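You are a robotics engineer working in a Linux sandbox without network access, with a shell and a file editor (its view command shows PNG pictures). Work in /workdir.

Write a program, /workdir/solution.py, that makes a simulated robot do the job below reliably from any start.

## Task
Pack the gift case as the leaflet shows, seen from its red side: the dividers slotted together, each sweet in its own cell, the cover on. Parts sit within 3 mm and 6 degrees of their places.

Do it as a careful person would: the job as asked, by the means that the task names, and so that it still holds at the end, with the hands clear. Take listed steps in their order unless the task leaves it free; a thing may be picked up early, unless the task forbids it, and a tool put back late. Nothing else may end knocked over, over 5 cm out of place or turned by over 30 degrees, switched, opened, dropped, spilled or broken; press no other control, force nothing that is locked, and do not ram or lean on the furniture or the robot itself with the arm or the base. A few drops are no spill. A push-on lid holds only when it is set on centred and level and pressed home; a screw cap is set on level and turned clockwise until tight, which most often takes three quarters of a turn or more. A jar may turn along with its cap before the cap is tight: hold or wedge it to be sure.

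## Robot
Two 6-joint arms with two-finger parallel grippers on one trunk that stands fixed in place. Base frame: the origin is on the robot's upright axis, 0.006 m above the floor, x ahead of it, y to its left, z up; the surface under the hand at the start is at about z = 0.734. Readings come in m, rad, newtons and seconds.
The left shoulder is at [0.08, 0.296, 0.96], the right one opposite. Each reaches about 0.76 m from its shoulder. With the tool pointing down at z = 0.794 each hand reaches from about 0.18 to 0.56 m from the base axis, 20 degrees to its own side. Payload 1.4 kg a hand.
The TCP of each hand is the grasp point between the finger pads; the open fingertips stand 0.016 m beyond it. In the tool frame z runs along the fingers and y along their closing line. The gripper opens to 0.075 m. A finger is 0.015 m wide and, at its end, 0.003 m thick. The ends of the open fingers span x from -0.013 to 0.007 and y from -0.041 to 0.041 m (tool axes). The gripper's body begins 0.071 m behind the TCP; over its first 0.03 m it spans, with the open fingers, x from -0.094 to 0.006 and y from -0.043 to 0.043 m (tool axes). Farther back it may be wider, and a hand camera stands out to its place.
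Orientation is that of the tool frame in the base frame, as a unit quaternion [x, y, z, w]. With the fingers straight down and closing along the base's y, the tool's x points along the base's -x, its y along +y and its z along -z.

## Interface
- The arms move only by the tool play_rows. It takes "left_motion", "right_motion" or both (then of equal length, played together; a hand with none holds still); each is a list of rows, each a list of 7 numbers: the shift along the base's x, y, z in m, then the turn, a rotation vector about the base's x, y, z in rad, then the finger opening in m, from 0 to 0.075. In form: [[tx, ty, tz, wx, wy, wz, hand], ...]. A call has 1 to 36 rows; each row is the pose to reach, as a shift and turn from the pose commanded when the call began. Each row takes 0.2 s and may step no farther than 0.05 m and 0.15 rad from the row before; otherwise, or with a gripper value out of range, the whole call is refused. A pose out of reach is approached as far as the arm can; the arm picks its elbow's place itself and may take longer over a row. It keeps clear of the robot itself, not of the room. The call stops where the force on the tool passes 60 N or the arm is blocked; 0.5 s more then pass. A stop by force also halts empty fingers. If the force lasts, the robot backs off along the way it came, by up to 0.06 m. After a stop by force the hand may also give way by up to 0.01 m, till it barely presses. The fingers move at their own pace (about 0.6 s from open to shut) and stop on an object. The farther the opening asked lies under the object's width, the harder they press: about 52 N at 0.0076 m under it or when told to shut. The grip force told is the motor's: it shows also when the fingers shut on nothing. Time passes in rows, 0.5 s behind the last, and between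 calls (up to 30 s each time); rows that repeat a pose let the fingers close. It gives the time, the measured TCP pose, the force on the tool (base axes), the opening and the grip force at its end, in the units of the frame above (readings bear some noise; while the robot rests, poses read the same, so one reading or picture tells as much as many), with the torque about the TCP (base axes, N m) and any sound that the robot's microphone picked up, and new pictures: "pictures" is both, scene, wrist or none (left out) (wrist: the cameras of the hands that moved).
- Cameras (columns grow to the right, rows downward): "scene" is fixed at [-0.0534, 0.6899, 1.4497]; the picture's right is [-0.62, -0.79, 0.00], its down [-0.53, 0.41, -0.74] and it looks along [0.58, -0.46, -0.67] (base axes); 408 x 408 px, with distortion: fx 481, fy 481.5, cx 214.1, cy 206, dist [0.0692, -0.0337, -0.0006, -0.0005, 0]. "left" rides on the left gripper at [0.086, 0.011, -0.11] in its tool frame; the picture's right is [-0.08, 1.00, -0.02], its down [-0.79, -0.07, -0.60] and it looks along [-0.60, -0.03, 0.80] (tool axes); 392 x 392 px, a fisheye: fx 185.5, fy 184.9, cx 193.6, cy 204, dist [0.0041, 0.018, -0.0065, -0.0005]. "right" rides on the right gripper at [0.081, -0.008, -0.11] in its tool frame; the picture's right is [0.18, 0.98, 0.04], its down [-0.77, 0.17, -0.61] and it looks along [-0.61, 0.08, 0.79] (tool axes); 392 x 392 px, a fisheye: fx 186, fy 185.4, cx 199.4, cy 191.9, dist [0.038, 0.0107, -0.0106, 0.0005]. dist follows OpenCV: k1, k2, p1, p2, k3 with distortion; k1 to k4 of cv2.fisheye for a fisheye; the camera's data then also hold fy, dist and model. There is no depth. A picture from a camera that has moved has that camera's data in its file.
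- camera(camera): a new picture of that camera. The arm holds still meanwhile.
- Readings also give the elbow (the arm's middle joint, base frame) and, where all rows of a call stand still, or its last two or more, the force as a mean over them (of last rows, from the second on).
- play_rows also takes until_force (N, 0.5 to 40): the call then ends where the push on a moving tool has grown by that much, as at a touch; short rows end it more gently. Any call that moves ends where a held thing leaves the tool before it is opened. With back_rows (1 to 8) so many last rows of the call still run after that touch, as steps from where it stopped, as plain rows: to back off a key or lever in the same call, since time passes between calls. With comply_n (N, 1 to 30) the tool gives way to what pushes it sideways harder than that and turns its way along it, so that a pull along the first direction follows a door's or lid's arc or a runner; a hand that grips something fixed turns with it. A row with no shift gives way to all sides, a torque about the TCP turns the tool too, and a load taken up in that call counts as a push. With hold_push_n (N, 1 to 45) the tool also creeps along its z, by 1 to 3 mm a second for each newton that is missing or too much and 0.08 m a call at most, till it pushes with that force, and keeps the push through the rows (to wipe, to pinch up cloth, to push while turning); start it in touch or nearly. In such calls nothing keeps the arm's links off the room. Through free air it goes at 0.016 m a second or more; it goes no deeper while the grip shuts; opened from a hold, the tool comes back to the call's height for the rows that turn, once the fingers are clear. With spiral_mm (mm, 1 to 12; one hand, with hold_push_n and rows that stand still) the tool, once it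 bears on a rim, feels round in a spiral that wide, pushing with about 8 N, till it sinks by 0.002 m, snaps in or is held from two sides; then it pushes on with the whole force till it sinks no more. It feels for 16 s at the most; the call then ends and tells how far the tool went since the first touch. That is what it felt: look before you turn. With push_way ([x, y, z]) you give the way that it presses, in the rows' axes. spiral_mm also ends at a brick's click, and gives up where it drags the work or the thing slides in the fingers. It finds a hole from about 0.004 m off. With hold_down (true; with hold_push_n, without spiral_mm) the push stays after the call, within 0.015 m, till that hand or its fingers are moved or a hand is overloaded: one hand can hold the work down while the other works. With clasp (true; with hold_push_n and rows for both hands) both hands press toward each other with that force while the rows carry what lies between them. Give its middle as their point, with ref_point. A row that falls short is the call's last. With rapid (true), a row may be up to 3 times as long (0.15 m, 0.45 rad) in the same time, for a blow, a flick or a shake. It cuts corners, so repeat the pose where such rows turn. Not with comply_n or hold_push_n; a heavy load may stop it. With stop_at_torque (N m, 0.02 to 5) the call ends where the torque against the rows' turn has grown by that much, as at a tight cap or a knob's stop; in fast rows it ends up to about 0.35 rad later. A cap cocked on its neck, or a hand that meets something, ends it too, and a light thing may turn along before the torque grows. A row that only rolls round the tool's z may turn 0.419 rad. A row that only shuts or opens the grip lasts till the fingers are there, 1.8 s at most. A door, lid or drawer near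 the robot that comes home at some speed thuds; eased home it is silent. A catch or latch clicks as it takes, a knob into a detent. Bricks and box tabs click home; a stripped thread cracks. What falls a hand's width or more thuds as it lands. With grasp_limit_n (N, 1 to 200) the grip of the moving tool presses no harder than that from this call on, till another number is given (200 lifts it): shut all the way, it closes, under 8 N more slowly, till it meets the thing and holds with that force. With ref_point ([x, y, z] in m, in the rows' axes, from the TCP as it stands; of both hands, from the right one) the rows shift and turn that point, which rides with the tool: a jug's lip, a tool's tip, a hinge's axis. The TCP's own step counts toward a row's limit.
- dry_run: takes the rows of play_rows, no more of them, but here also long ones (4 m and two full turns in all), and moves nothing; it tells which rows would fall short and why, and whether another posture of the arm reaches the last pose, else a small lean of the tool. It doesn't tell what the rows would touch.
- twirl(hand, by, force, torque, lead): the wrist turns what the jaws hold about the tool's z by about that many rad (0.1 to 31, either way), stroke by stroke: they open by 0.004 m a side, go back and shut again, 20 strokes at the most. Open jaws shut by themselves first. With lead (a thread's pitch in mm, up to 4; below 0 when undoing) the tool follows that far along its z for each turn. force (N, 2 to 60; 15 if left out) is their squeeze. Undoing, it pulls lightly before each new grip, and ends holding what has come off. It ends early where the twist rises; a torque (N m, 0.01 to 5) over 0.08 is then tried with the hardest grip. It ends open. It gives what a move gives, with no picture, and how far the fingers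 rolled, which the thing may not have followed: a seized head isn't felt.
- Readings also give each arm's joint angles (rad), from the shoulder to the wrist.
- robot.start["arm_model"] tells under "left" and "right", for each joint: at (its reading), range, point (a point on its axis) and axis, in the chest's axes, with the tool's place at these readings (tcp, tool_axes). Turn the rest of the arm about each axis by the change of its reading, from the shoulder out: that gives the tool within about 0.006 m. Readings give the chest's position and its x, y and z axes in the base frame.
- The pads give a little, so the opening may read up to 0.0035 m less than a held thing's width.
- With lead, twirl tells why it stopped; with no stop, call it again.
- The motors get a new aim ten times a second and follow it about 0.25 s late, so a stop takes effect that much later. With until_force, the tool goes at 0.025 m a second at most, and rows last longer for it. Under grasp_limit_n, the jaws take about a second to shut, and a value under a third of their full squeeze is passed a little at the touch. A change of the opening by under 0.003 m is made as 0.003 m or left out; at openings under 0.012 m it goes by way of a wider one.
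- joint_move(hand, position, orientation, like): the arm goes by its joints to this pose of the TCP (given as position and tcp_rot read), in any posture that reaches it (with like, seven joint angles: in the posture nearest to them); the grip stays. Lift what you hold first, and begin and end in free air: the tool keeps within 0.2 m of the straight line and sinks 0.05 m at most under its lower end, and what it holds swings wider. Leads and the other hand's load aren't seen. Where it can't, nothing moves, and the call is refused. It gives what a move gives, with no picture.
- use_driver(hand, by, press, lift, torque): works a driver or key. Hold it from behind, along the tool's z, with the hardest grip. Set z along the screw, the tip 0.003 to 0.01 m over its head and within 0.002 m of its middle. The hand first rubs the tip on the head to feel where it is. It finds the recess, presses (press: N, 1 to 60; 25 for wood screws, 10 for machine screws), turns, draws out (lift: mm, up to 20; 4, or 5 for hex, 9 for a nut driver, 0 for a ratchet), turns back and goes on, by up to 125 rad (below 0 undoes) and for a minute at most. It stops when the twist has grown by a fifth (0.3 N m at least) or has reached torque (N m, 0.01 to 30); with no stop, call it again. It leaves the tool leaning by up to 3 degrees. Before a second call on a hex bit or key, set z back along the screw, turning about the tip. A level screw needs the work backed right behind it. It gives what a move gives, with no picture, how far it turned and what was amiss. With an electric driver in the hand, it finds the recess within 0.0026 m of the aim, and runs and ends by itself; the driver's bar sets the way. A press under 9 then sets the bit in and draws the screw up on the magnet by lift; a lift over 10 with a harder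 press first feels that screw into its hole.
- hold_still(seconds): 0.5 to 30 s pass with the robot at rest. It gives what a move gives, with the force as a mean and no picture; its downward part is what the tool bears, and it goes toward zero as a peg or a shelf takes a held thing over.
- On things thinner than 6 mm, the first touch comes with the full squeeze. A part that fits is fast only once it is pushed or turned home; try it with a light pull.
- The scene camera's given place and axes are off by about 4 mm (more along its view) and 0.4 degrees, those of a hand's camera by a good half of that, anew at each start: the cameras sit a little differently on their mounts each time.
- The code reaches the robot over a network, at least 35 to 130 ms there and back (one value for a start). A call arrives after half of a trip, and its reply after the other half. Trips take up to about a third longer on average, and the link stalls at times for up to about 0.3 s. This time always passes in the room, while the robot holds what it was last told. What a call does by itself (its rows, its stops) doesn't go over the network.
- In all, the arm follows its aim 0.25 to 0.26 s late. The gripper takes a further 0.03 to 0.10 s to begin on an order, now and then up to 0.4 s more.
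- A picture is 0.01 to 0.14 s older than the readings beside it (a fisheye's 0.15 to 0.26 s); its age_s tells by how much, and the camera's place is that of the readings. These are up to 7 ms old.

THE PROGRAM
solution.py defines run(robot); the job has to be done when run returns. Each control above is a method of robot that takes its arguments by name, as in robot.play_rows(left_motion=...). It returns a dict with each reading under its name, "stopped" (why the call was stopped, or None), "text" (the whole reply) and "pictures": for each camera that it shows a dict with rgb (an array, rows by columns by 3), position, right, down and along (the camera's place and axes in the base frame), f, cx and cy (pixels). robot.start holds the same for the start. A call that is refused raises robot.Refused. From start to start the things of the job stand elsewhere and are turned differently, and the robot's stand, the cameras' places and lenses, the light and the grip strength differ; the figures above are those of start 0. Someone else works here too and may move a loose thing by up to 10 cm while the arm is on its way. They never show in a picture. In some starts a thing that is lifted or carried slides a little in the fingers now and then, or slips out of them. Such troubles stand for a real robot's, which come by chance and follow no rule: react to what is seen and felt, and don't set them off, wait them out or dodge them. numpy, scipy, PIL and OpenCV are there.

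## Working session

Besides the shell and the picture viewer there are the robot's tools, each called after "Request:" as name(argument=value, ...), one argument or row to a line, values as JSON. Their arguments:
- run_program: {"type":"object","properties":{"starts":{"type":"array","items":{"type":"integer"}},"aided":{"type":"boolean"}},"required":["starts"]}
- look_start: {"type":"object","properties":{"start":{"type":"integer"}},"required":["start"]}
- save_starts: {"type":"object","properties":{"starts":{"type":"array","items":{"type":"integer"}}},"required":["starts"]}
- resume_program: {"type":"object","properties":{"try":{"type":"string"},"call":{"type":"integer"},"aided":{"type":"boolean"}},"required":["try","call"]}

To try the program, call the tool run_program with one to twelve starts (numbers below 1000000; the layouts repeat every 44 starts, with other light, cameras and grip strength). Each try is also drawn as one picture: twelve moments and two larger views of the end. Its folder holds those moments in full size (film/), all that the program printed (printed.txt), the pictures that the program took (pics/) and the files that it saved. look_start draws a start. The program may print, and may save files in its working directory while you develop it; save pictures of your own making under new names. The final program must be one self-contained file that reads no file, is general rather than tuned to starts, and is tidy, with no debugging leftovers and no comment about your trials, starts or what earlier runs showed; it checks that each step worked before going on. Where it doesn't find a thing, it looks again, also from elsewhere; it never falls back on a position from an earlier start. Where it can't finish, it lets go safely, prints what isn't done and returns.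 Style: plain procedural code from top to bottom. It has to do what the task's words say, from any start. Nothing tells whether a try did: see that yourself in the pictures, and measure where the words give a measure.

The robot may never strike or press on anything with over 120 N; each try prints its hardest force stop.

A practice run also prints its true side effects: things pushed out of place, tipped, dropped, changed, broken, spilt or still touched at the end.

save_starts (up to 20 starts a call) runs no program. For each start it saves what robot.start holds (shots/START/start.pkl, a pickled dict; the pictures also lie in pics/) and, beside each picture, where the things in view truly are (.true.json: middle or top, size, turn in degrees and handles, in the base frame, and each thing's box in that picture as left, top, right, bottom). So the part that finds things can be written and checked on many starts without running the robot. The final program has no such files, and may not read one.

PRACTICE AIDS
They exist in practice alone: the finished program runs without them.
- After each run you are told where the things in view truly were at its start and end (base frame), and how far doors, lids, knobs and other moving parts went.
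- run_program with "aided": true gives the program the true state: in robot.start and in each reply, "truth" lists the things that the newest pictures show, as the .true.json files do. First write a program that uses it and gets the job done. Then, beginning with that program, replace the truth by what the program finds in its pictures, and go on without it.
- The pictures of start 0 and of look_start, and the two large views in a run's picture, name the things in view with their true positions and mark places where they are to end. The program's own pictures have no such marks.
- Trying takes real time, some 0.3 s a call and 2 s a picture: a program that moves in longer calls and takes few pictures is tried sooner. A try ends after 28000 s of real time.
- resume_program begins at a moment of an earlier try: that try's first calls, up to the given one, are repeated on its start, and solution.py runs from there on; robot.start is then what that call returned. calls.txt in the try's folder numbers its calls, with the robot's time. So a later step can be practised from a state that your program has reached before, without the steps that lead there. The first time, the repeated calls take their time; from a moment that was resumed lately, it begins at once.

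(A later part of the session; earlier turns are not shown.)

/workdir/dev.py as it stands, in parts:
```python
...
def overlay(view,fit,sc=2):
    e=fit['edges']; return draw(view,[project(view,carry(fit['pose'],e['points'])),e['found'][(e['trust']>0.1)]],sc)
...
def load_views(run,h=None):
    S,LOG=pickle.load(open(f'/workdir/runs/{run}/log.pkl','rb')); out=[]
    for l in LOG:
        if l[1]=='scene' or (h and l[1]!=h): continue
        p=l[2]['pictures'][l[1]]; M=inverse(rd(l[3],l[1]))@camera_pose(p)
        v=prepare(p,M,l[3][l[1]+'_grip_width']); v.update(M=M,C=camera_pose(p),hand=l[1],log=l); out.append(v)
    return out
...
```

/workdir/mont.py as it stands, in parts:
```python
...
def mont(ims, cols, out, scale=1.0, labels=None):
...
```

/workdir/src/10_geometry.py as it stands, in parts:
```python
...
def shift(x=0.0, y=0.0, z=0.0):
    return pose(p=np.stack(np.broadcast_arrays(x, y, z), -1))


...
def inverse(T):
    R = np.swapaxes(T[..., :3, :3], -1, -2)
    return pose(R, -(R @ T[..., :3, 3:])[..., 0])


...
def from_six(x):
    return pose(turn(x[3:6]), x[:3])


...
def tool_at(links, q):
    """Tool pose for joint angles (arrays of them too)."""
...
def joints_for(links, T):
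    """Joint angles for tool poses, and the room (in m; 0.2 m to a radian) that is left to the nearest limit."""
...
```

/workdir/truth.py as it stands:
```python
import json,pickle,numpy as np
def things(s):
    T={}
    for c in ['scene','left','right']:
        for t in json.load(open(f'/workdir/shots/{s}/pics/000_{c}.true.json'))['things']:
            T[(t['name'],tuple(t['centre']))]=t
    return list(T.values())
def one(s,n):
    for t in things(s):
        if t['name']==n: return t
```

```bash
cd /workdir && ls runs runs/006_start24 runs/006_start24/pics runs/005_start24/pics && cat mont.py vis0.py t2.py t3.py t4.py && ls v | head -80
```

```text
runs:
002_start1
005_start24
006_start24
007_start0
007_start14
007_start20
007_start23
007_start27
007_start7

runs/005_start24/pics:
000_left.json
000_left.png
000_right.json
000_right.png
000_scene.json
000_scene.png
003_right.json
003_right.png
005_right.json
005_right.png
008_right.json
008_right.png
010_right.json
010_right.png
012_right.json
012_right.png
015_right.json
015_right.png
016_scene.json
016_scene.png
020_right.json
020_right.png
024_right.json
024_right.png
026_right.json
026_right.png
028_right.json
028_right.png
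031_right.json
031_right.png
035_right.json
035_right.png
037_right.json
037_right.png
039_right.json
039_right.png
043_left.json
043_left.png
045_left.json
045_left.png
046_scene.json
046_scene.png

runs/006_start24:
calls.txt
film
film.png
log.pkl
pics
printed.txt
solution.py

runs/006_start24/pics:
000_left.json
000_left.png
000_right.json
000_right.png
000_scene.json
000_scene.png
004_right.json
004_right.png
007_right.json
007_right.png
009_right.json
009_right.png
011_right.json
011_right.png
014_right.json
014_right.png
016_right.json
016_right.png
021_right.json
021_right.png
024_right.json
024_right.png
028_right.json
028_right.png
032_right.json
032_right.png
037_left.json
037_left.png
039_left.json
039_left.png
045_right.json
045_right.png
047_right.json
047_right.png
050_right.json
050_right.png
053_right.json
053_right.png
import sys, cv2, numpy as np
def mont(ims, cols, out, scale=1.0, labels=None):
    ims=[cv2.resize(i,None,fx=scale,fy=scale,interpolation=cv2.INTER_CUBIC if scale>1 else cv2.INTER_AREA) for i in ims]
    h=max(i.shape[0] for i in ims); w=max(i.shape[1] for i in ims)
    rows=(len(ims)+cols-1)//cols
    M=np.zeros((rows*h,cols*w,3),np.uint8)
    for k,i in enumerate(ims):
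        if i.ndim==2: i=cv2.cvtColor(i,cv2.COLOR_GRAY2BGR)
        r,c=divmod(k,cols); M[r*h:r*h+i.shape[0],c*w:c*w+i.shape[1]]=i
        if labels: cv2.putText(M,str(labels[k]),(c*w+3,r*h+15),0,0.5,(0,255,255),1)
    cv2.imwrite(out,M)
if __name__=='__main__':
    out=sys.argv[1]; cols=int(sys.argv[2]); sc=float(sys.argv[3]); fs=sys.argv[4:]
    mont([cv2.imread(f) for f in fs],cols,out,sc,[f.replace('shots/','').replace('/pics/','/')[-24:] for f in fs])
import numpy as np, cv2, pickle
from scipy.spatial.transform import Rotation as Rot
np.set_printoptions(precision=3,suppress=True,linewidth=200)
def rv(v): return Rot.from_rotvec(v).as_matrix()
def lg(R): return Rot.from_matrix(R).as_rotvec()
def pose(R=np.eye(3),p=(0,0,0)):
    T=np.eye(4);T[:3,:3]=R;T[:3,3]=p;return T
def inv(T): return pose(T[:3,:3].T,-T[:3,:3].T@T[:3,3])
def app(T,X): return np.asarray(X)@T[:3,:3].T+T[:3,3]
def tw(x): return pose(rv(x[3:6]),x[:3])
def untw(T): return np.r_[T[:3,3],lg(T[:3,:3])]
def show(T):
    x=untw(T); return np.r_[x[:3]*1000,np.degrees(x[3:])].round(2)
def campose(p):
    U,_,V=np.linalg.svd(np.c_[p['right'],p['down'],p['along']]); return pose(U@V,p['position'])
def toolpose(r,h): return pose(Rot.from_quat(r[h+'_tcp_rot']).as_matrix(),r[h+'_position'])
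def project(p,X):
    k=p['dist']; x,y,z=X[...,0],X[...,1],X[...,2]
    if p['model']=='fisheye':
        r=np.hypot(x,y)+1e-12; t=np.arctan2(r,z); t2=np.minimum(t*t,2.2)
        s=t*(1+t2*(k[0]+t2*(k[1]+t2*(k[2]+t2*k[3]))))/r; a,b=x*s,y*s
    else:
        z=np.maximum(z,1e-3); x,y=x/z,y/z; r2=np.minimum(x*x+y*y,1); s=1+r2*(k[0]+r2*(k[1]+r2*k[4]))
        a=x*s+2*k[2]*x*y+k[3]*(r2+2*x*x); b=y*s+k[2]*(r2+2*y*y)+2*k[3]*x*y
    return np.stack([p['f']*a+p['cx'],p['fy']*b+p['cy']],-1)
def unproject(p,uv):
    uv=np.asarray(uv,float); k=p['dist']
    a=(uv[...,0]-p['cx'])/p['f']; b=(uv[...,1]-p['cy'])/p['fy']
    if p['model']=='fisheye':
        d=np.hypot(a,b)+1e-12; t=d.copy()
        for _ in range(12):
            t2=np.minimum(t*t,2.2); t=d/(1+t2*(k[0]+t2*(k[1]+t2*(k[2]+t2*k[3]))))
        return np.stack([a/d*np.sin(t),b/d*np.sin(t),np.cos(t)],-1)
    X=np.stack([a,b,np.ones_like(a)],-1)
    for _ in range(8): X[...,:2]+=(uv-project(p,X))/p['f']
    return X/np.linalg.norm(X,axis=-1,keepdims=True)
def sample(img,uv):
    s=uv.shape[:-1]; u=uv.reshape(s[0],-1,2).astype(np.float32)
    o=cv2.remap(img,u[...,0],u[...,1],cv2.INTER_CUBIC,borderMode=cv2.BORDER_REPLICATE)
    return o.reshape(s+img.shape[2:])
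def cast(boxes,C,D):
    "boxes n x 7 (lo,hi,material). returns t, material, face id"
    D=np.where(np.abs(D)<1e-12,1e-12,D)
    a=(boxes[None,:,:3]-C)/D[:,None]; b=(boxes[None,:,3:6]-C)/D[:,None]
    lo=np.minimum(a,b); tn=lo.max(2); tf=np.maximum(a,b).min(2)
    tn=np.where((tn<tf)&(tn>0),tn,np.inf); k=tn.argmin(1); i=np.arange(len(D)); t=tn[i,k]; hit=np.isfinite(t)
    ax=lo[i,k].argmax(1); lev=np.where(hit,C[ax]+np.where(hit,t,0)*D[i,ax],0)
    mat=np.where(hit,boxes[k,6],0).astype(int)
    return t,mat,np.where(hit,mat+16*ax+64*np.round(lev*2e4),0).astype(int)
def case_geo(g):
    ri,ro,rb,hf,hs,ht,gp,gw,gd=g
    B=[[-ri,-ri,0,ri,ri,hf,2]]
    for s in (1,-1):
        for (o,h) in ((ro,ht),(rb,hs)):
            B.append([s*ri,-o,0,s*o,o,h,1]); B.append([-o,s*gd,0,o,s*o,h,1])
        for a,b in ((-ri,-gp-gw),(-gp+gw,gp-gw),(gp+gw,ri)): B.append([a,s*ri,0,b,s*gd,ht,1])
    B=np.array(B,float); B=np.c_[np.minimum(B[:,:3],B[:,3:6])/1000,np.maximum(B[:,:3],B[:,3:6])/1000,B[:,6]]
    X=[];T=[];L=[]
    u=np.linspace(-0.97,0.97,40)
    for n,(r,h) in enumerate(((ri,hf),(ri,ht),(ro,ht),(ro,hs),(rb,hs),(rb,0))):
        for k in range(4):
            R=rv([0,0,k*np.pi/2]); uu=u if n<5 else u[10:-10]
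            X.append(np.c_[uu*0+r,uu*r,uu*0+h]@R.T); T.append(np.tile(R[:,1],(len(uu),1))); L+=[n*4+k]*len(uu)
    for s in (1,-1):
        for x in (-gp-gw,-gp+gw,gp-gw,gp+gw):
            X.append([[x,s*(ri+gd)/2,ht]]);T.append([[0,1,0]]);L.append(24)
        for x in (-gp,gp):
            X.append([[x,s*gd,ht]]);T.append([[1,0,0]]);L.append(25)
    return B,np.concatenate(X)/1000,np.concatenate(T),np.array(L)
def visible(p,Tco,B,X,T,apart=1.5):
    C=inv(Tco)[:3,3]; D=X-C; d=np.linalg.norm(D,axis=1,keepdims=True)
    n=np.cross(D,T); n/=np.linalg.norm(n,axis=1,keepdims=True); px=n*d/p['f']
    t=cast(B,C,D)[0]
    _,m1,f1=cast(B,C,D-0.05*px); _,m2,f2=cast(B,C,D+0.05*px)
    _,_,g1=cast(B,C,D-apart*px); _,_,g2=cast(B,C,D+apart*px)
    uv=project(p,app(Tco,X)); tt=project(p,app(Tco,X+1e-4*T))-uv; tt/=np.linalg.norm(tt,axis=1,keepdims=True)
    nn=np.c_[-tt[:,1],tt[:,0]]; nn*=np.sign(((project(p,app(Tco,X+px))-uv)*nn).sum(1))[:,None]
    return (t>0.9995)&(f1!=f2),(f1==g1)&(f2==g2),m1,m2,uv,nn
def profile(img,uv,nn,L,step=0.25):
    o=np.arange(-L,L+1e-6,step); tt=np.c_[-nn[:,1],nn[:,0]]
    return o,sum(sample(img,uv[:,None]+o[None,:,None]*nn[:,None]+a*tt[:,None]) for a in (-1,0,1))/3
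def peak(o,S):
    k=S.argmax(1); ok=(k>0)&(k<S.shape[1]-1); k=np.clip(k,1,S.shape[1]-2); i=np.arange(len(S))
    a,b,c=S[i,k-1],S[i,k],S[i,k+1]
    return o[k]+(o[1]-o[0])*np.clip(0.5*(a-c)/np.minimum(a-2*b+c,-1e-9),-1,1),b*ok
def draw(p,pts,sc=3,cols=None):
    im=cv2.resize(p['rgb'][...,::-1].copy(),None,fx=sc,fy=sc,interpolation=cv2.INTER_CUBIC)
    for k,P in enumerate(pts):
        for u in P:
            if np.isfinite(u).all() and abs(u).max()<2000: cv2.circle(im,tuple(np.round(((u+0.5)*sc-0.5)*16).astype(int)),14,[(255,0,0),(0,255,0),(0,0,255),(255,255,0)][k%4],-1,cv2.LINE_AA,4)
    return im
from dev import *
out={};ims=[];lab=[]
for s in [0,7,14,27,20,23]:
    S,LOG=pickle.load(open(f'runs/007_start{s}/log.pkl','rb'))
    t=[t for l in LOG for t in l[2]['truth'] if t['name']=='gift case'][0]; W=true_pose(t)
    model=make_model(case_solids(),SC[s]); sh=[];t0=time.time()
    for h in ['right','left']:
        P=[l for l in LOG if l[1]==h]
        Ms=[inverse(rd(l[3],h))@camera_pose(l[2]['pictures'][h]) for l in P]
        M=Ms[0]@from_six(np.mean([to_six(inverse(Ms[0])@m) for m in Ms],0))
        R=[]
        for k,l in enumerate(P):
            v=prepare(l[2]['pictures'][h],M); C=camera_pose(v); tool=C@inverse(M)
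            f=fit_pose(v,model,inverse(C)@W,leeway(0.006,4*DEG,carry(inverse(W),tool[:3,3])),20)
            R.append(dict(C=C,fit=f,cmd=l[4],rd=l[3])); sh.append(f['share'])
            if f['share']<0.6 or k==5: ims.append(overlay(v,f)); lab.append(f'{s} {h} {k} {f["share"]:.2f}')
        out[s,h]=dict(W=W,M=M,R=R,L=arm_links(S,h))
    print(s,len(model['points']),(time.time()-t0)/len(sh),np.sort(sh).round(2)[[0,1,2,3,10,25,-1]],np.median([np.median(abs(r['fit']['miss'])) for r in R]))
pickle.dump(out,open('cal.pkl','wb'))
mont(ims[:12],4,'v/a.png',0.6,lab)
from dev import *
def builder(g):
    ri,hf,rt,ro,hc,hs,hr,ht=g
    rim=[(ri,3),(ri,ht),(rt,ht),(ro,hc),(ro,3)]
    step=[(ro,hr),(ro,hs),(92,hs),(92,hr)]
    s=mitred_walls(rim,[WOOD]*4)+mitred_walls(step,[RED]+[WOOD]*3)+mitred_walls([(88,0),(88,hr),(92,hr),(92,0)],[WOOD]*4)
    s.append((box((-ri,ri),(-ri,ri),(0,hf)),LINING))
    for k in range(4): s+=placed([(box((64,106),(92,106),(0,10)),OTHER),(box((92,106),(64,106),(0,10)),OTHER)],spin('z',k*np.pi/2))
    return s
g=[82.85,5.5,86.5,88.1,25.1,18.1,6.0,27.1]
W=shift(0.477,-0.072,0.742)@spin('z',-6*DEG); m=make_model(builder(g),SC[24])
V=[]
for v in load_views('006_start24')[:6]+load_views('005_start24')[:7]:
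    f=fit_pose(v,m,inverse(v['C'])@W,leeway(0.006,4*DEG),20); V.append([v,f['pose'],SC[24]]); print(round(f['share'],2),end=' ')
g=bundle(builder,g,[1]*7+[0.01],V)
ims=[]
for k,(x,y) in [(3,(-28,-86)),(2,(-28,-86)),(1,(-28,-86)),(5,(28,-86)),(9,(28,-86)),(9,(-28,-86)),(12,(-28,86)),(12,(28,86))]:
    v,T,sz=V[k]; T=T@np.diag([sz,sz,sz,1])
    im=rectify(v,T,[x,y,27.1],[1,0,0],[0,-1,0],10,10,20)
    for u in range(-10,11,1):
        for w in range(-10,11,1): cv2.circle(im,(200+20*u,200+20*w),2 if u==0 or w==0 else 1,(255,0,0),-1)
    cv2.putText(im,str((inverse(V[k][1])[:3,3]*1000/sz-[x,y,27.1]).round()),(5,390),0,0.6,(255,255,255),2)
    ims.append(im)
mont(ims,4,'v/a.png')
C=pickle.load(open('cal.pkl','rb'))
for s in [0,7,14,27,20,23]:
    vs=load_views(f'007_start{s}'); R=C[s,'right']['R']+C[s,'left']['R']; V=[]
    m=make_model(builder(g),SC[s]); H={}
    for v,r in zip(vs,R):
        f=fit_pose(v,m,r['fit']['pose'],leeway(0.006,4*DEG),5)
        if f['share']>0.5:
            V.append([v,f['pose'],SC[s]])
            e=f['edges']; uv=project(v,carry(f['pose'],e['points']))
            for mat in range(4): H.setdefault(mat,[]).append(sample(v['hue'],uv+2.5*e['normal'])[e['ahead']==mat])
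    print(s,len(V),*[np.median(np.concatenate(x),0) for k,x in H.items()])
    bundle(builder,g,[1]*7+[0.01],V,(1.5,1.5,1.5))
from dev import *
W=shift(0.477,-0.072,0.742)@spin('z',-6*DEG); m=make_model(case_solids(),SC[24]); ims=[]
for v in [load_views('005_start24')[3],load_views('006_start24')[2]]:
    T0=T=inverse(v['C'])@W; st=leeway(0.006,4*DEG)
    f=fit_pose(v,m,T0,st,20); print(six(inverse(T0)@f['pose']),inverse(f['pose'])[:3,3]*1000/SC[24], np.sqrt(np.diag(np.linalg.inv(f['information'])))*1000)
    ims.append(overlay(v,f,4)[:750,150:1500])
mont(ims,1,'v/a.png')
a.png
b.png
```

View /workdir/start0/pics/000_scene.png

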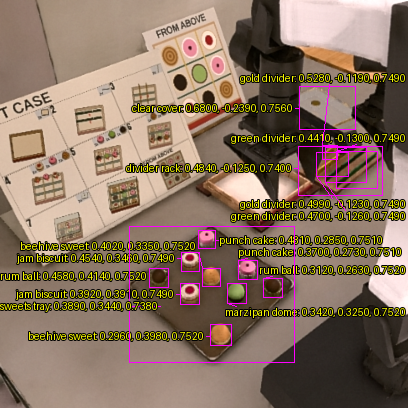

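```bash
cd /workdir && python3 mont.py v/a.png 4 1.0 $(ls runs/006_start24/pics/0[0-9][0-9]_{right,left}.png | grep -v 000_ | sort) && python3 mont.py v/b.png 4 1.0 $(ls runs/005_start24/pics/0[0-9][0-9]_{right,left}.png | grep -v 000_ | sort)
```

```text
(no output)
```

View /workdir/v/a.png

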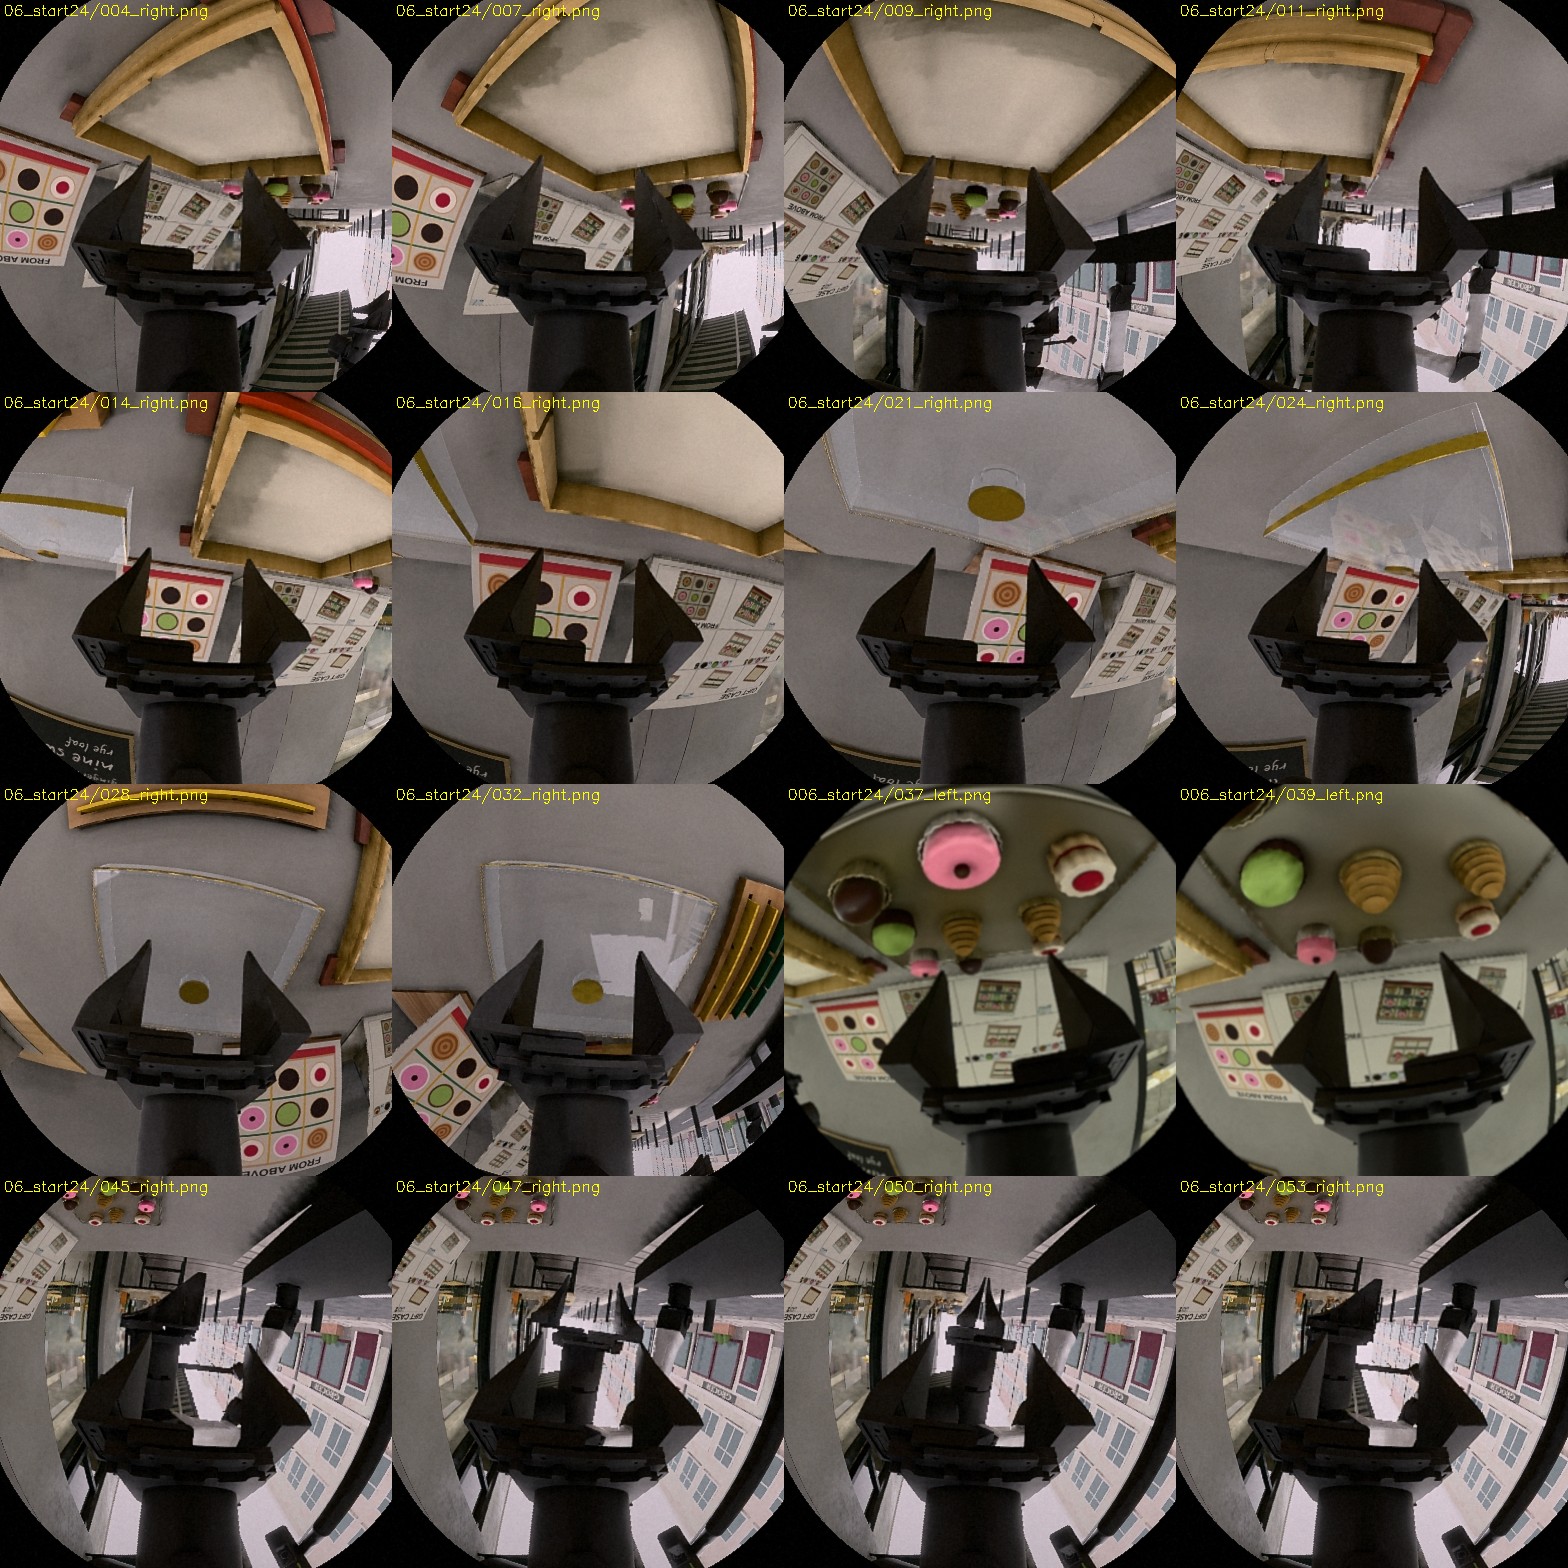

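View /workdir/v/b.png

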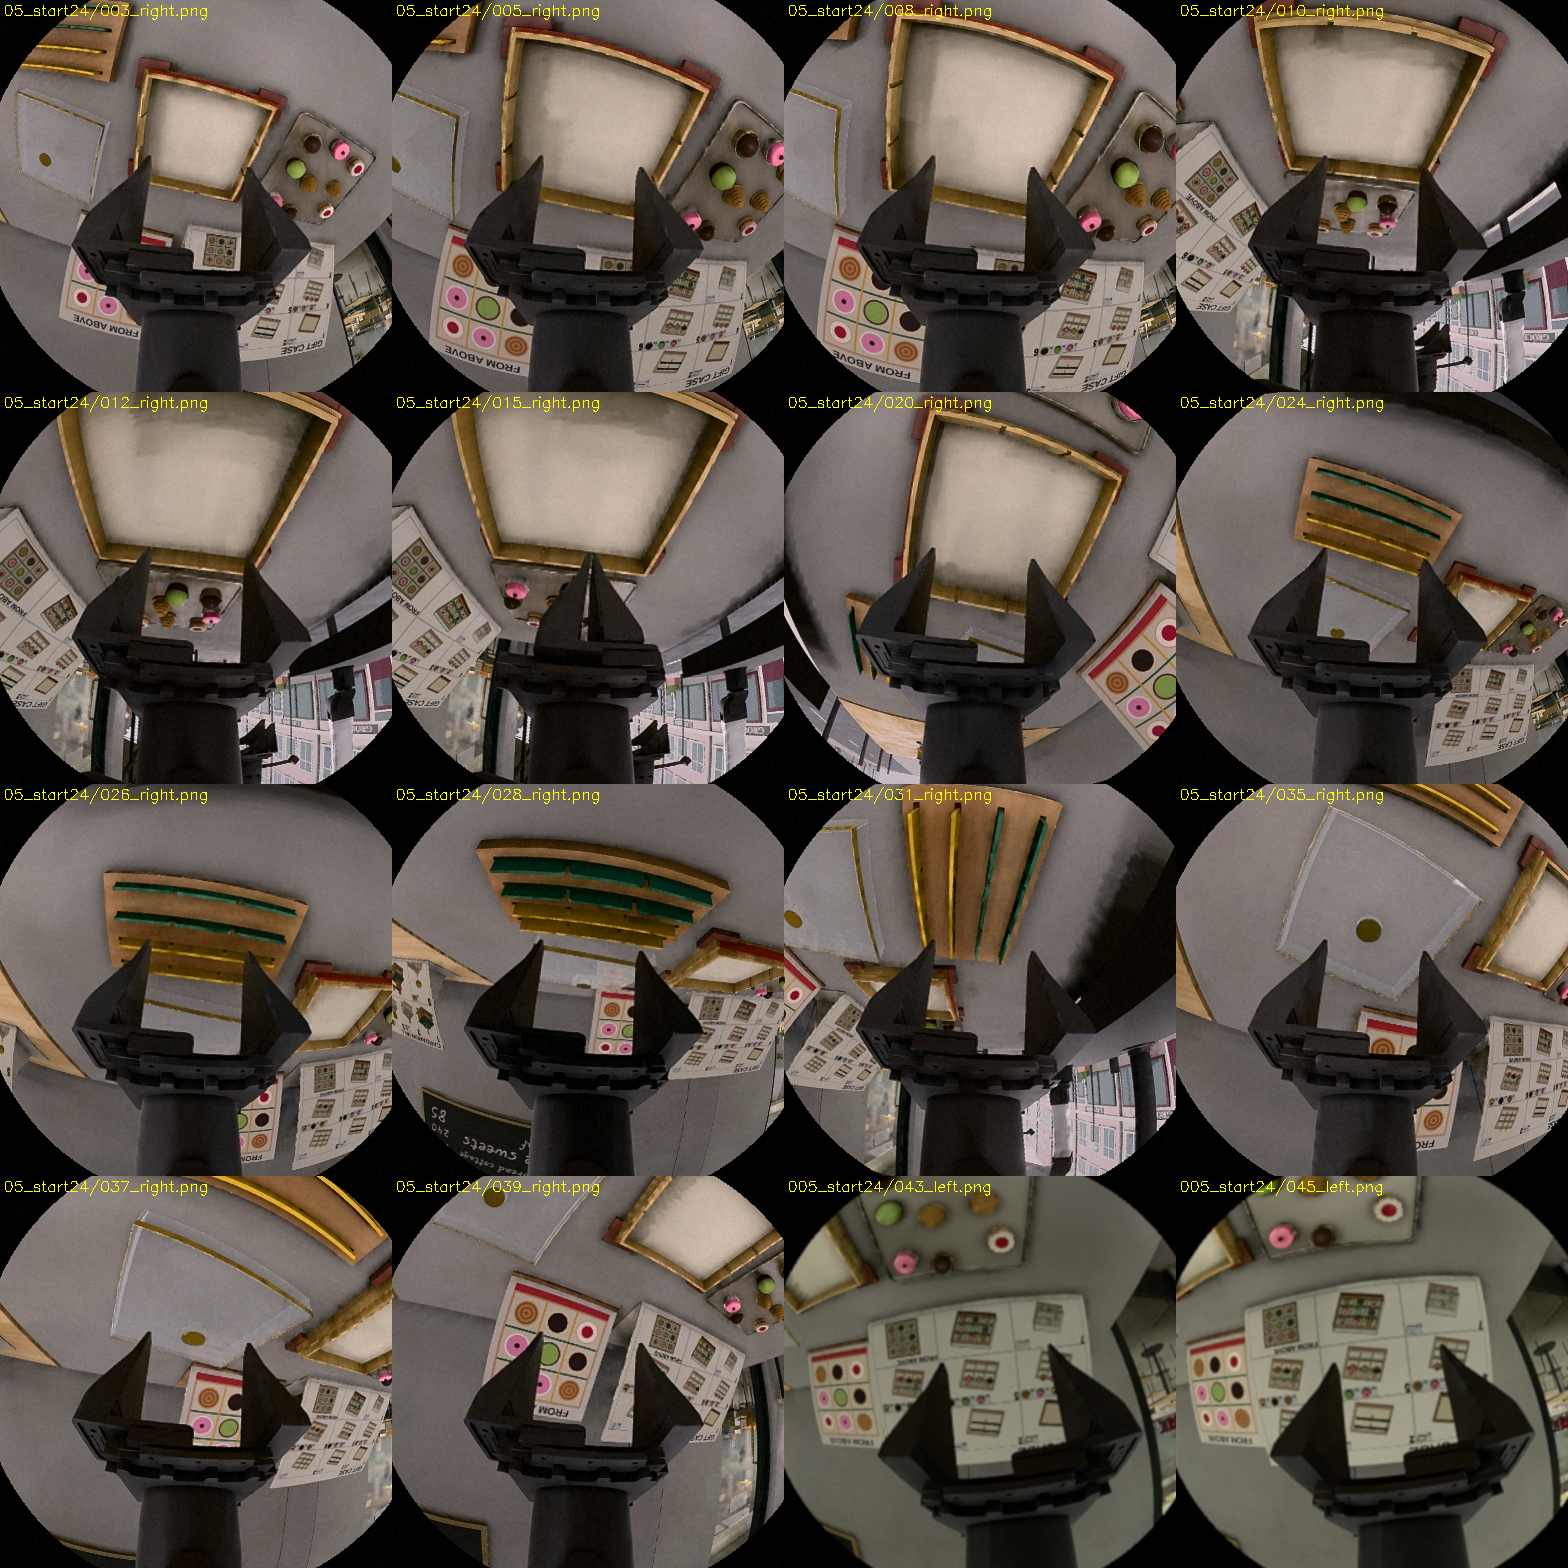

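```bash
cd /workdir && cat > t5.py <<'EOF'
from dev import *
C=pickle.load(open('cal.pkl','rb'))
def torques(L,q):
    # gravity moment arms: potential energy gradient
    def U(q):
        T=tool_at(L,q); a=q[...,1]; b=q[...,1]+q[...,2]-L['crank']; c=q[...,1]+q[...,2]+q[...,3]
        z1=L['upper']*np.cos(a); z2=z1+L['fore']*np.cos(b); z3=z2+L['wrist']*np.cos(c)
        zt=(T@shift(-0.035,0,-0.1))[...,2,3]-L['root'][2]
        return 9.8*(1.4*z1/2+1.0*(z1+z2)/2+0.45*(z2+z3)/2+0.4*z3+0.6*zt)
    return -np.stack([(U(q+1e-5*np.eye(6)[k])-U(q))/1e-5 for k in range(6)],-1)
def sixes(T): return np.c_[T[:,:3,3],Rotation.from_matrix(T[:,:3,:3]).as_rotvec()]
for key,D in C.items():
    L,M,W=D['L'],D['M'],D['W']; R=[r for r in D['R'] if r['fit']['share']>0.4]
    Cs=np.array([r['C'] for r in R]); F=np.array([r['fit']['pose'] for r in R]); q=joints_for(L,Cs@inverse(M))[0]; tau=torques(L,q)
    qc=joints_for(L,np.array([r['cmd'] for r in R]))[0]
    print(key,len(R))
    for name in ['none','off','off+flex','off+flex+sign','off+flex+gain','off+flex+base','off+flex+dir']:
        def res(x,full=False):
            dq=0*q
            if 'off' in name: dq=dq+x[:6]
            if 'flex' in name: dq=dq+x[6:12]*tau
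            if 'sign' in name: dq=dq+x[12:18]*np.tanh(tau/0.02)
            if 'gain' in name: dq=dq+x[12:18]*(q-q.mean(0))
            if 'dir' in name: dq=dq+x[12:18]*np.sign(np.diff(q,axis=0,prepend=q[:1]))
            w=x[24:30]*([1,1,1,1,1,1] if 'base' in name else [1,1,1,0,0,1])
            FF=F.copy(); FF[:,:3,3]*=1+x[30]
            E=inverse(tool_at(L,q+dq))@W@from_six(w)@inverse(FF)@inverse(M@from_six(x[18:24]))
            e=sixes(E)*[1000,1000,1000,57.3,57.3,57.3]
            if full: return e
            return np.r_[(e*[1,1,1,3,3,3]).ravel()*2,x[:18]/0.05,x[18:21]/0.003,x[21:24]/0.005,x[24:27]/0.002,x[27:30]/0.02,x[30]/0.005]
        o=least_squares(res,np.zeros(31),loss='soft_l1'); e=res(o.x,True)
        print('  %-16s'%name,(1.48*np.median(abs(e),0)).round(2), (np.degrees(o.x[:12]).round(2),(o.x[18:24]*[1000,1000,1000,57,57,57]).round(1),o.x[30].round(4)) if name=='off+flex' else '')
EOF
python3 t5.py
```

```text
(0, 'right') 25
  none             [1.92 1.32 1.27 0.96 0.75 0.4 ] 
  off              [1.94 1.12 2.29 0.25 0.21 0.2 ] 
  off+flex         [1.93 1.38 1.21 0.36 0.18 0.19] (array([ 0.15, -2.01, -2.78, -1.71,  0.17,  4.18,  0.  ,  0.04,  0.93, -0.84,  0.43, -0.43]), array([-0.3,  4.6, -3.1,  0.2,  0.2,  0.2]), np.float64(0.0075))
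  off+flex+sign    [1.95 1.49 1.22 0.36 0.17 0.2 ] 
  off+flex+gain    [2.12 1.43 1.41 0.22 0.14 0.18] 
  off+flex+base    [1.88 1.62 0.98 0.28 0.25 0.24] 
  off+flex+dir     [1.46 0.99 0.89 0.33 0.19 0.22] 
(0, 'left') 24
  none             [1.26 2.12 3.17 1.37 0.81 0.34] 
  off              [1.16 1.82 2.1  0.51 0.25 0.27] 
  off+flex         [1.08 2.11 2.54 0.53 0.32 0.24] (array([-0.17, -1.55,  1.94,  1.87, -0.66, -0.85,  0.  ,  0.11, -0.37,  0.98, -0.19, -0.96]), array([-2.5,  1.3, -3.1,  0.2,  0.1,  0.1]), np.float64(0.0102))
  off+flex+sign    [1.15 1.77 2.39 0.35 0.38 0.27] 
  off+flex+gain    [1.04 1.99 2.29 0.55 0.41 0.25] 
  off+flex+base    [0.98 1.84 1.85 0.59 0.3  0.23] 
  off+flex+dir     [1.01 1.95 1.89 0.54 0.35 0.17] 
(7, 'right') 25
  none             [0.92 1.13 0.96 1.46 0.98 0.44] 
  off              [1.01 0.73 0.6  0.08 0.13 0.13] 
  off+flex         [0.74 0.42 0.55 0.11 0.12 0.11] (array([ 0.5 , -2.37, -0.21, -1.66,  0.76,  2.43,  0.  ,  0.04,  0.34, -0.29, -0.14,  0.74]), array([ 1.1,  2.7, -1.2,  0. ,  0.1,  0.1]), np.float64(0.0015))
  off+flex+sign    [0.87 0.47 0.57 0.11 0.14 0.12] 
  off+flex+gain    [0.82 0.51 0.41 0.12 0.14 0.13] 
  off+flex+base    [0.84 0.41 0.62 0.09 0.12 0.14] 
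  off+flex+dir     [0.37 0.5  0.5  0.07 0.08 0.09] 
(7, 'left') 24
  none             [1.59 1.83 1.75 0.85 3.3  0.55] 
  off              [1.47 1.3  1.94 0.33 0.31 0.19] 
  off+flex         [1.53 1.27 1.88 0.28 0.36 0.19] (array([ 1.07, -2.33,  0.82,  1.65,  2.94,  0.29, -0.  ,  0.12,  0.03,  0.49,  0.24,  1.57]), array([ 2.3, -1.4, -2.1,  0.1, -0. , -0.1]), np.float64(0.0102))
  off+flex+sign    [1.55 1.25 1.85 0.3  0.34 0.18] 
  off+flex+gain    [1.52 1.51 1.52 0.24 0.34 0.18] 
  off+flex+base    [1.13 1.27 1.22 0.32 0.36 0.28] 
  off+flex+dir     [1.15 1.62 1.7  0.35 0.3  0.08] 
(14, 'right') 25
  none             [0.94 1.25 0.71 0.68 1.42 0.22] 
  off              [0.75 0.75 0.81 0.26 0.15 0.19] 
  off+flex         [0.84 0.62 0.74 0.32 0.15 0.18] (array([ 0.33, -1.26,  0.71, -0.07,  1.46,  2.97,  0.  ,  0.07,  0.09,  0.16, -0.3 ,  1.58]), array([ 0.2, -1.7,  1.6, -0.3,  0.2,  0.2]), np.float64(0.0012))
  off+flex+sign    [0.88 0.45 0.7  0.27 0.15 0.15] 
  off+flex+gain    [0.77 0.64 0.59 0.25 0.15 0.2 ] 
  off+flex+base    [0.67 0.79 0.39 0.3  0.11 0.14] 
  off+flex+dir     [0.77 0.77 0.57 0.29 0.12 0.17] 
(14, 'left') 24
  none             [1.9  1.48 2.22 0.97 0.77 0.45] 
  off              [1.78 1.67 2.63 0.49 0.34 0.22] 
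  off+flex         [1.76 1.59 2.38 0.21 0.45 0.27] (array([ 0.65, -1.41,  1.63, -0.37,  1.17,  0.87,  0.  , -0.02, -0.21,  1.35,  4.69,  0.15]), array([-1.5, -6.4,  5.1,  0.2,  0.3,  0.2]), np.float64(0.0086))
  off+flex+sign    [1.76 1.7  2.39 0.26 0.43 0.27] 
  off+flex+gain    [1.53 1.68 2.52 0.21 0.49 0.22] 
  off+flex+base    [1.07 1.29 1.94 0.29 0.55 0.22] 
  off+flex+dir     [1.67 1.66 2.09 0.25 0.48 0.2 ] 
(27, 'right') 25
  none             [0.84 0.95 1.93 0.29 0.2  0.28] 
  off              [1.   0.93 1.64 0.15 0.25 0.26] 
  off+flex         [0.91 1.02 1.61 0.2  0.24 0.26] (array([-0.32, -0.3 ,  0.12, -0.05, -0.19,  2.17,  0.  ,  0.05,  0.01,  0.23, -0.72,  0.56]), array([ 2. ,  3. , -0.5,  0.1,  0.2,  0.2]), np.float64(0.0023))
  off+flex+sign    [0.86 0.75 1.58 0.19 0.24 0.27] 
  off+flex+gain    [0.84 1.05 1.56 0.17 0.29 0.26] 
  off+flex+base    [0.66 0.67 0.39 0.13 0.23 0.23] 
  off+flex+dir     [0.76 0.81 1.54 0.14 0.22 0.18] 
(27, 'left') 24
  none             [1.61 2.48 1.11 0.54 1.01 0.18] 
  off              [2.12 1.81 1.95 0.39 0.34 0.22] 
  off+flex         [2.12 1.42 1.44 0.27 0.43 0.21] (array([ 0.58, -3.74,  4.36,  0.17,  1.38, -4.94,  0.  ,  0.19, -0.69,  0.97,  1.54, -0.54]), array([-2.9,  0.1, -4.9,  0.2,  0.1,  0.3]), np.float64(0.0313))
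  off+flex+sign    [1.78 1.22 1.62 0.28 0.51 0.22] 
  off+flex+gain    [2.36 1.28 1.33 0.34 0.38 0.22] 
  off+flex+base    [1.64 1.61 1.24 0.34 0.39 0.18] 
  off+flex+dir     [1.68 1.2  1.48 0.34 0.47 0.19] 
(20, 'right') 25
  none             [0.84 1.1  2.6  1.65 2.33 0.56] 
  off              [1.09 0.47 1.41 0.17 0.21 0.14] 
  off+flex         [1.23 0.81 0.88 0.23 0.22 0.16] (array([ 0.18, -3.26,  1.09, -3.3 ,  0.21,  2.86, -0.  ,  0.17, -0.01,  0.82,  1.52, -0.12]), array([-0.3, -0.4, -1.3,  0.3, -0.2, -0. ]), np.float64(0.0101))
  off+flex+sign    [1.3  0.84 0.9  0.24 0.26 0.14] 
  off+flex+gain    [1.21 0.84 0.89 0.22 0.27 0.11] 
  off+flex+base    [1.38 0.87 0.65 0.24 0.19 0.18] 
  off+flex+dir     [0.68 0.53 0.85 0.14 0.27 0.07] 
(20, 'left') 24
  none             [1.35 2.05 2.02 0.4  1.11 0.42] 
  off              [1.9  1.42 2.62 0.46 0.32 0.27] 
  off+flex         [1.8  1.24 2.75 0.32 0.4  0.24] (array([ 0.39, -2.92,  2.66,  0.66,  1.01, -5.13,  0.  ,  0.12, -0.29,  1.04,  2.18, -2.41]), array([ 0.5, -1.3, -1.7,  0.4,  0.1,  0.1]), np.float64(0.0341))
  off+flex+sign    [1.65 1.1  2.66 0.39 0.35 0.24] 
  off+flex+gain    [1.68 1.36 2.05 0.33 0.39 0.22] 
  off+flex+base    [1.51 1.46 1.79 0.38 0.53 0.22] 
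  off+flex+dir     [1.08 0.8  1.74 0.35 0.48 0.25] 
(23, 'right') 24
  none             [0.74 1.15 1.51 0.32 0.24 0.19] 
  off              [0.88 0.87 1.39 0.15 0.16 0.18] 
  off+flex         [0.86 0.98 1.16 0.15 0.19 0.15] (array([ 0.13, -0.98, -0.91, -0.04, -0.22, -1.75,  0.  ,  0.09,  0.14,  0.5 , -0.35,  1.94]), array([ 1.2, -0.5,  0.5,  0.1,  0.2,  0.1]), np.float64(-0.0058))
  off+flex+sign    [0.64 0.92 1.07 0.13 0.16 0.14] 
  off+flex+gain    [0.76 0.82 1.17 0.16 0.15 0.13] 
  off+flex+base    [0.74 1.   1.25 0.16 0.17 0.16] 
  off+flex+dir     [0.65 0.82 1.13 0.19 0.13 0.1 ] 
(23, 'left') 24
  none             [1.21 1.43 1.86 0.49 1.32 0.17] 
  off              [1.16 1.38 1.21 0.38 0.75 0.21] 
  off+flex         [1.25 1.45 1.25 0.37 0.74 0.22] (array([-0.5 , -1.98,  2.21, -1.  , -1.79, -2.82,  0.  ,  0.12, -0.18,  0.4 ,  0.67, -0.33]), array([-2.3,  2.6,  3. ,  0.1, -0. ,  0.1]), np.float64(0.0103))
  off+flex+sign    [1.26 1.44 1.22 0.4  0.73 0.22] 
  off+flex+gain    [1.42 1.32 1.36 0.48 0.69 0.16] 
  off+flex+base    [1.34 1.35 1.11 0.31 0.76 0.22] 
  off+flex+dir     [1.06 0.93 1.19 0.38 0.64 0.13] 
```

```bash
cd /workdir && cat > t6.py <<'EOF'
from dev import *
C=pickle.load(open('cal.pkl','rb'))
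ims=[];lab=[]
for s in [0,7,14,27,20,23]:
    vs=load_views(f'007_start{s}')
    for h in ['right','left']:
        v=[v for v in vs if v['hand']==h][7]; r=C[s,h]['R'][7]
        ims.append(overlay(v,r['fit'],2)[:500,100:700]); lab.append(f'{s} {h}')
mont(ims,3,'v/a.png',1,lab)
EOF
python3 t6.py
```

```text
(no output)
```

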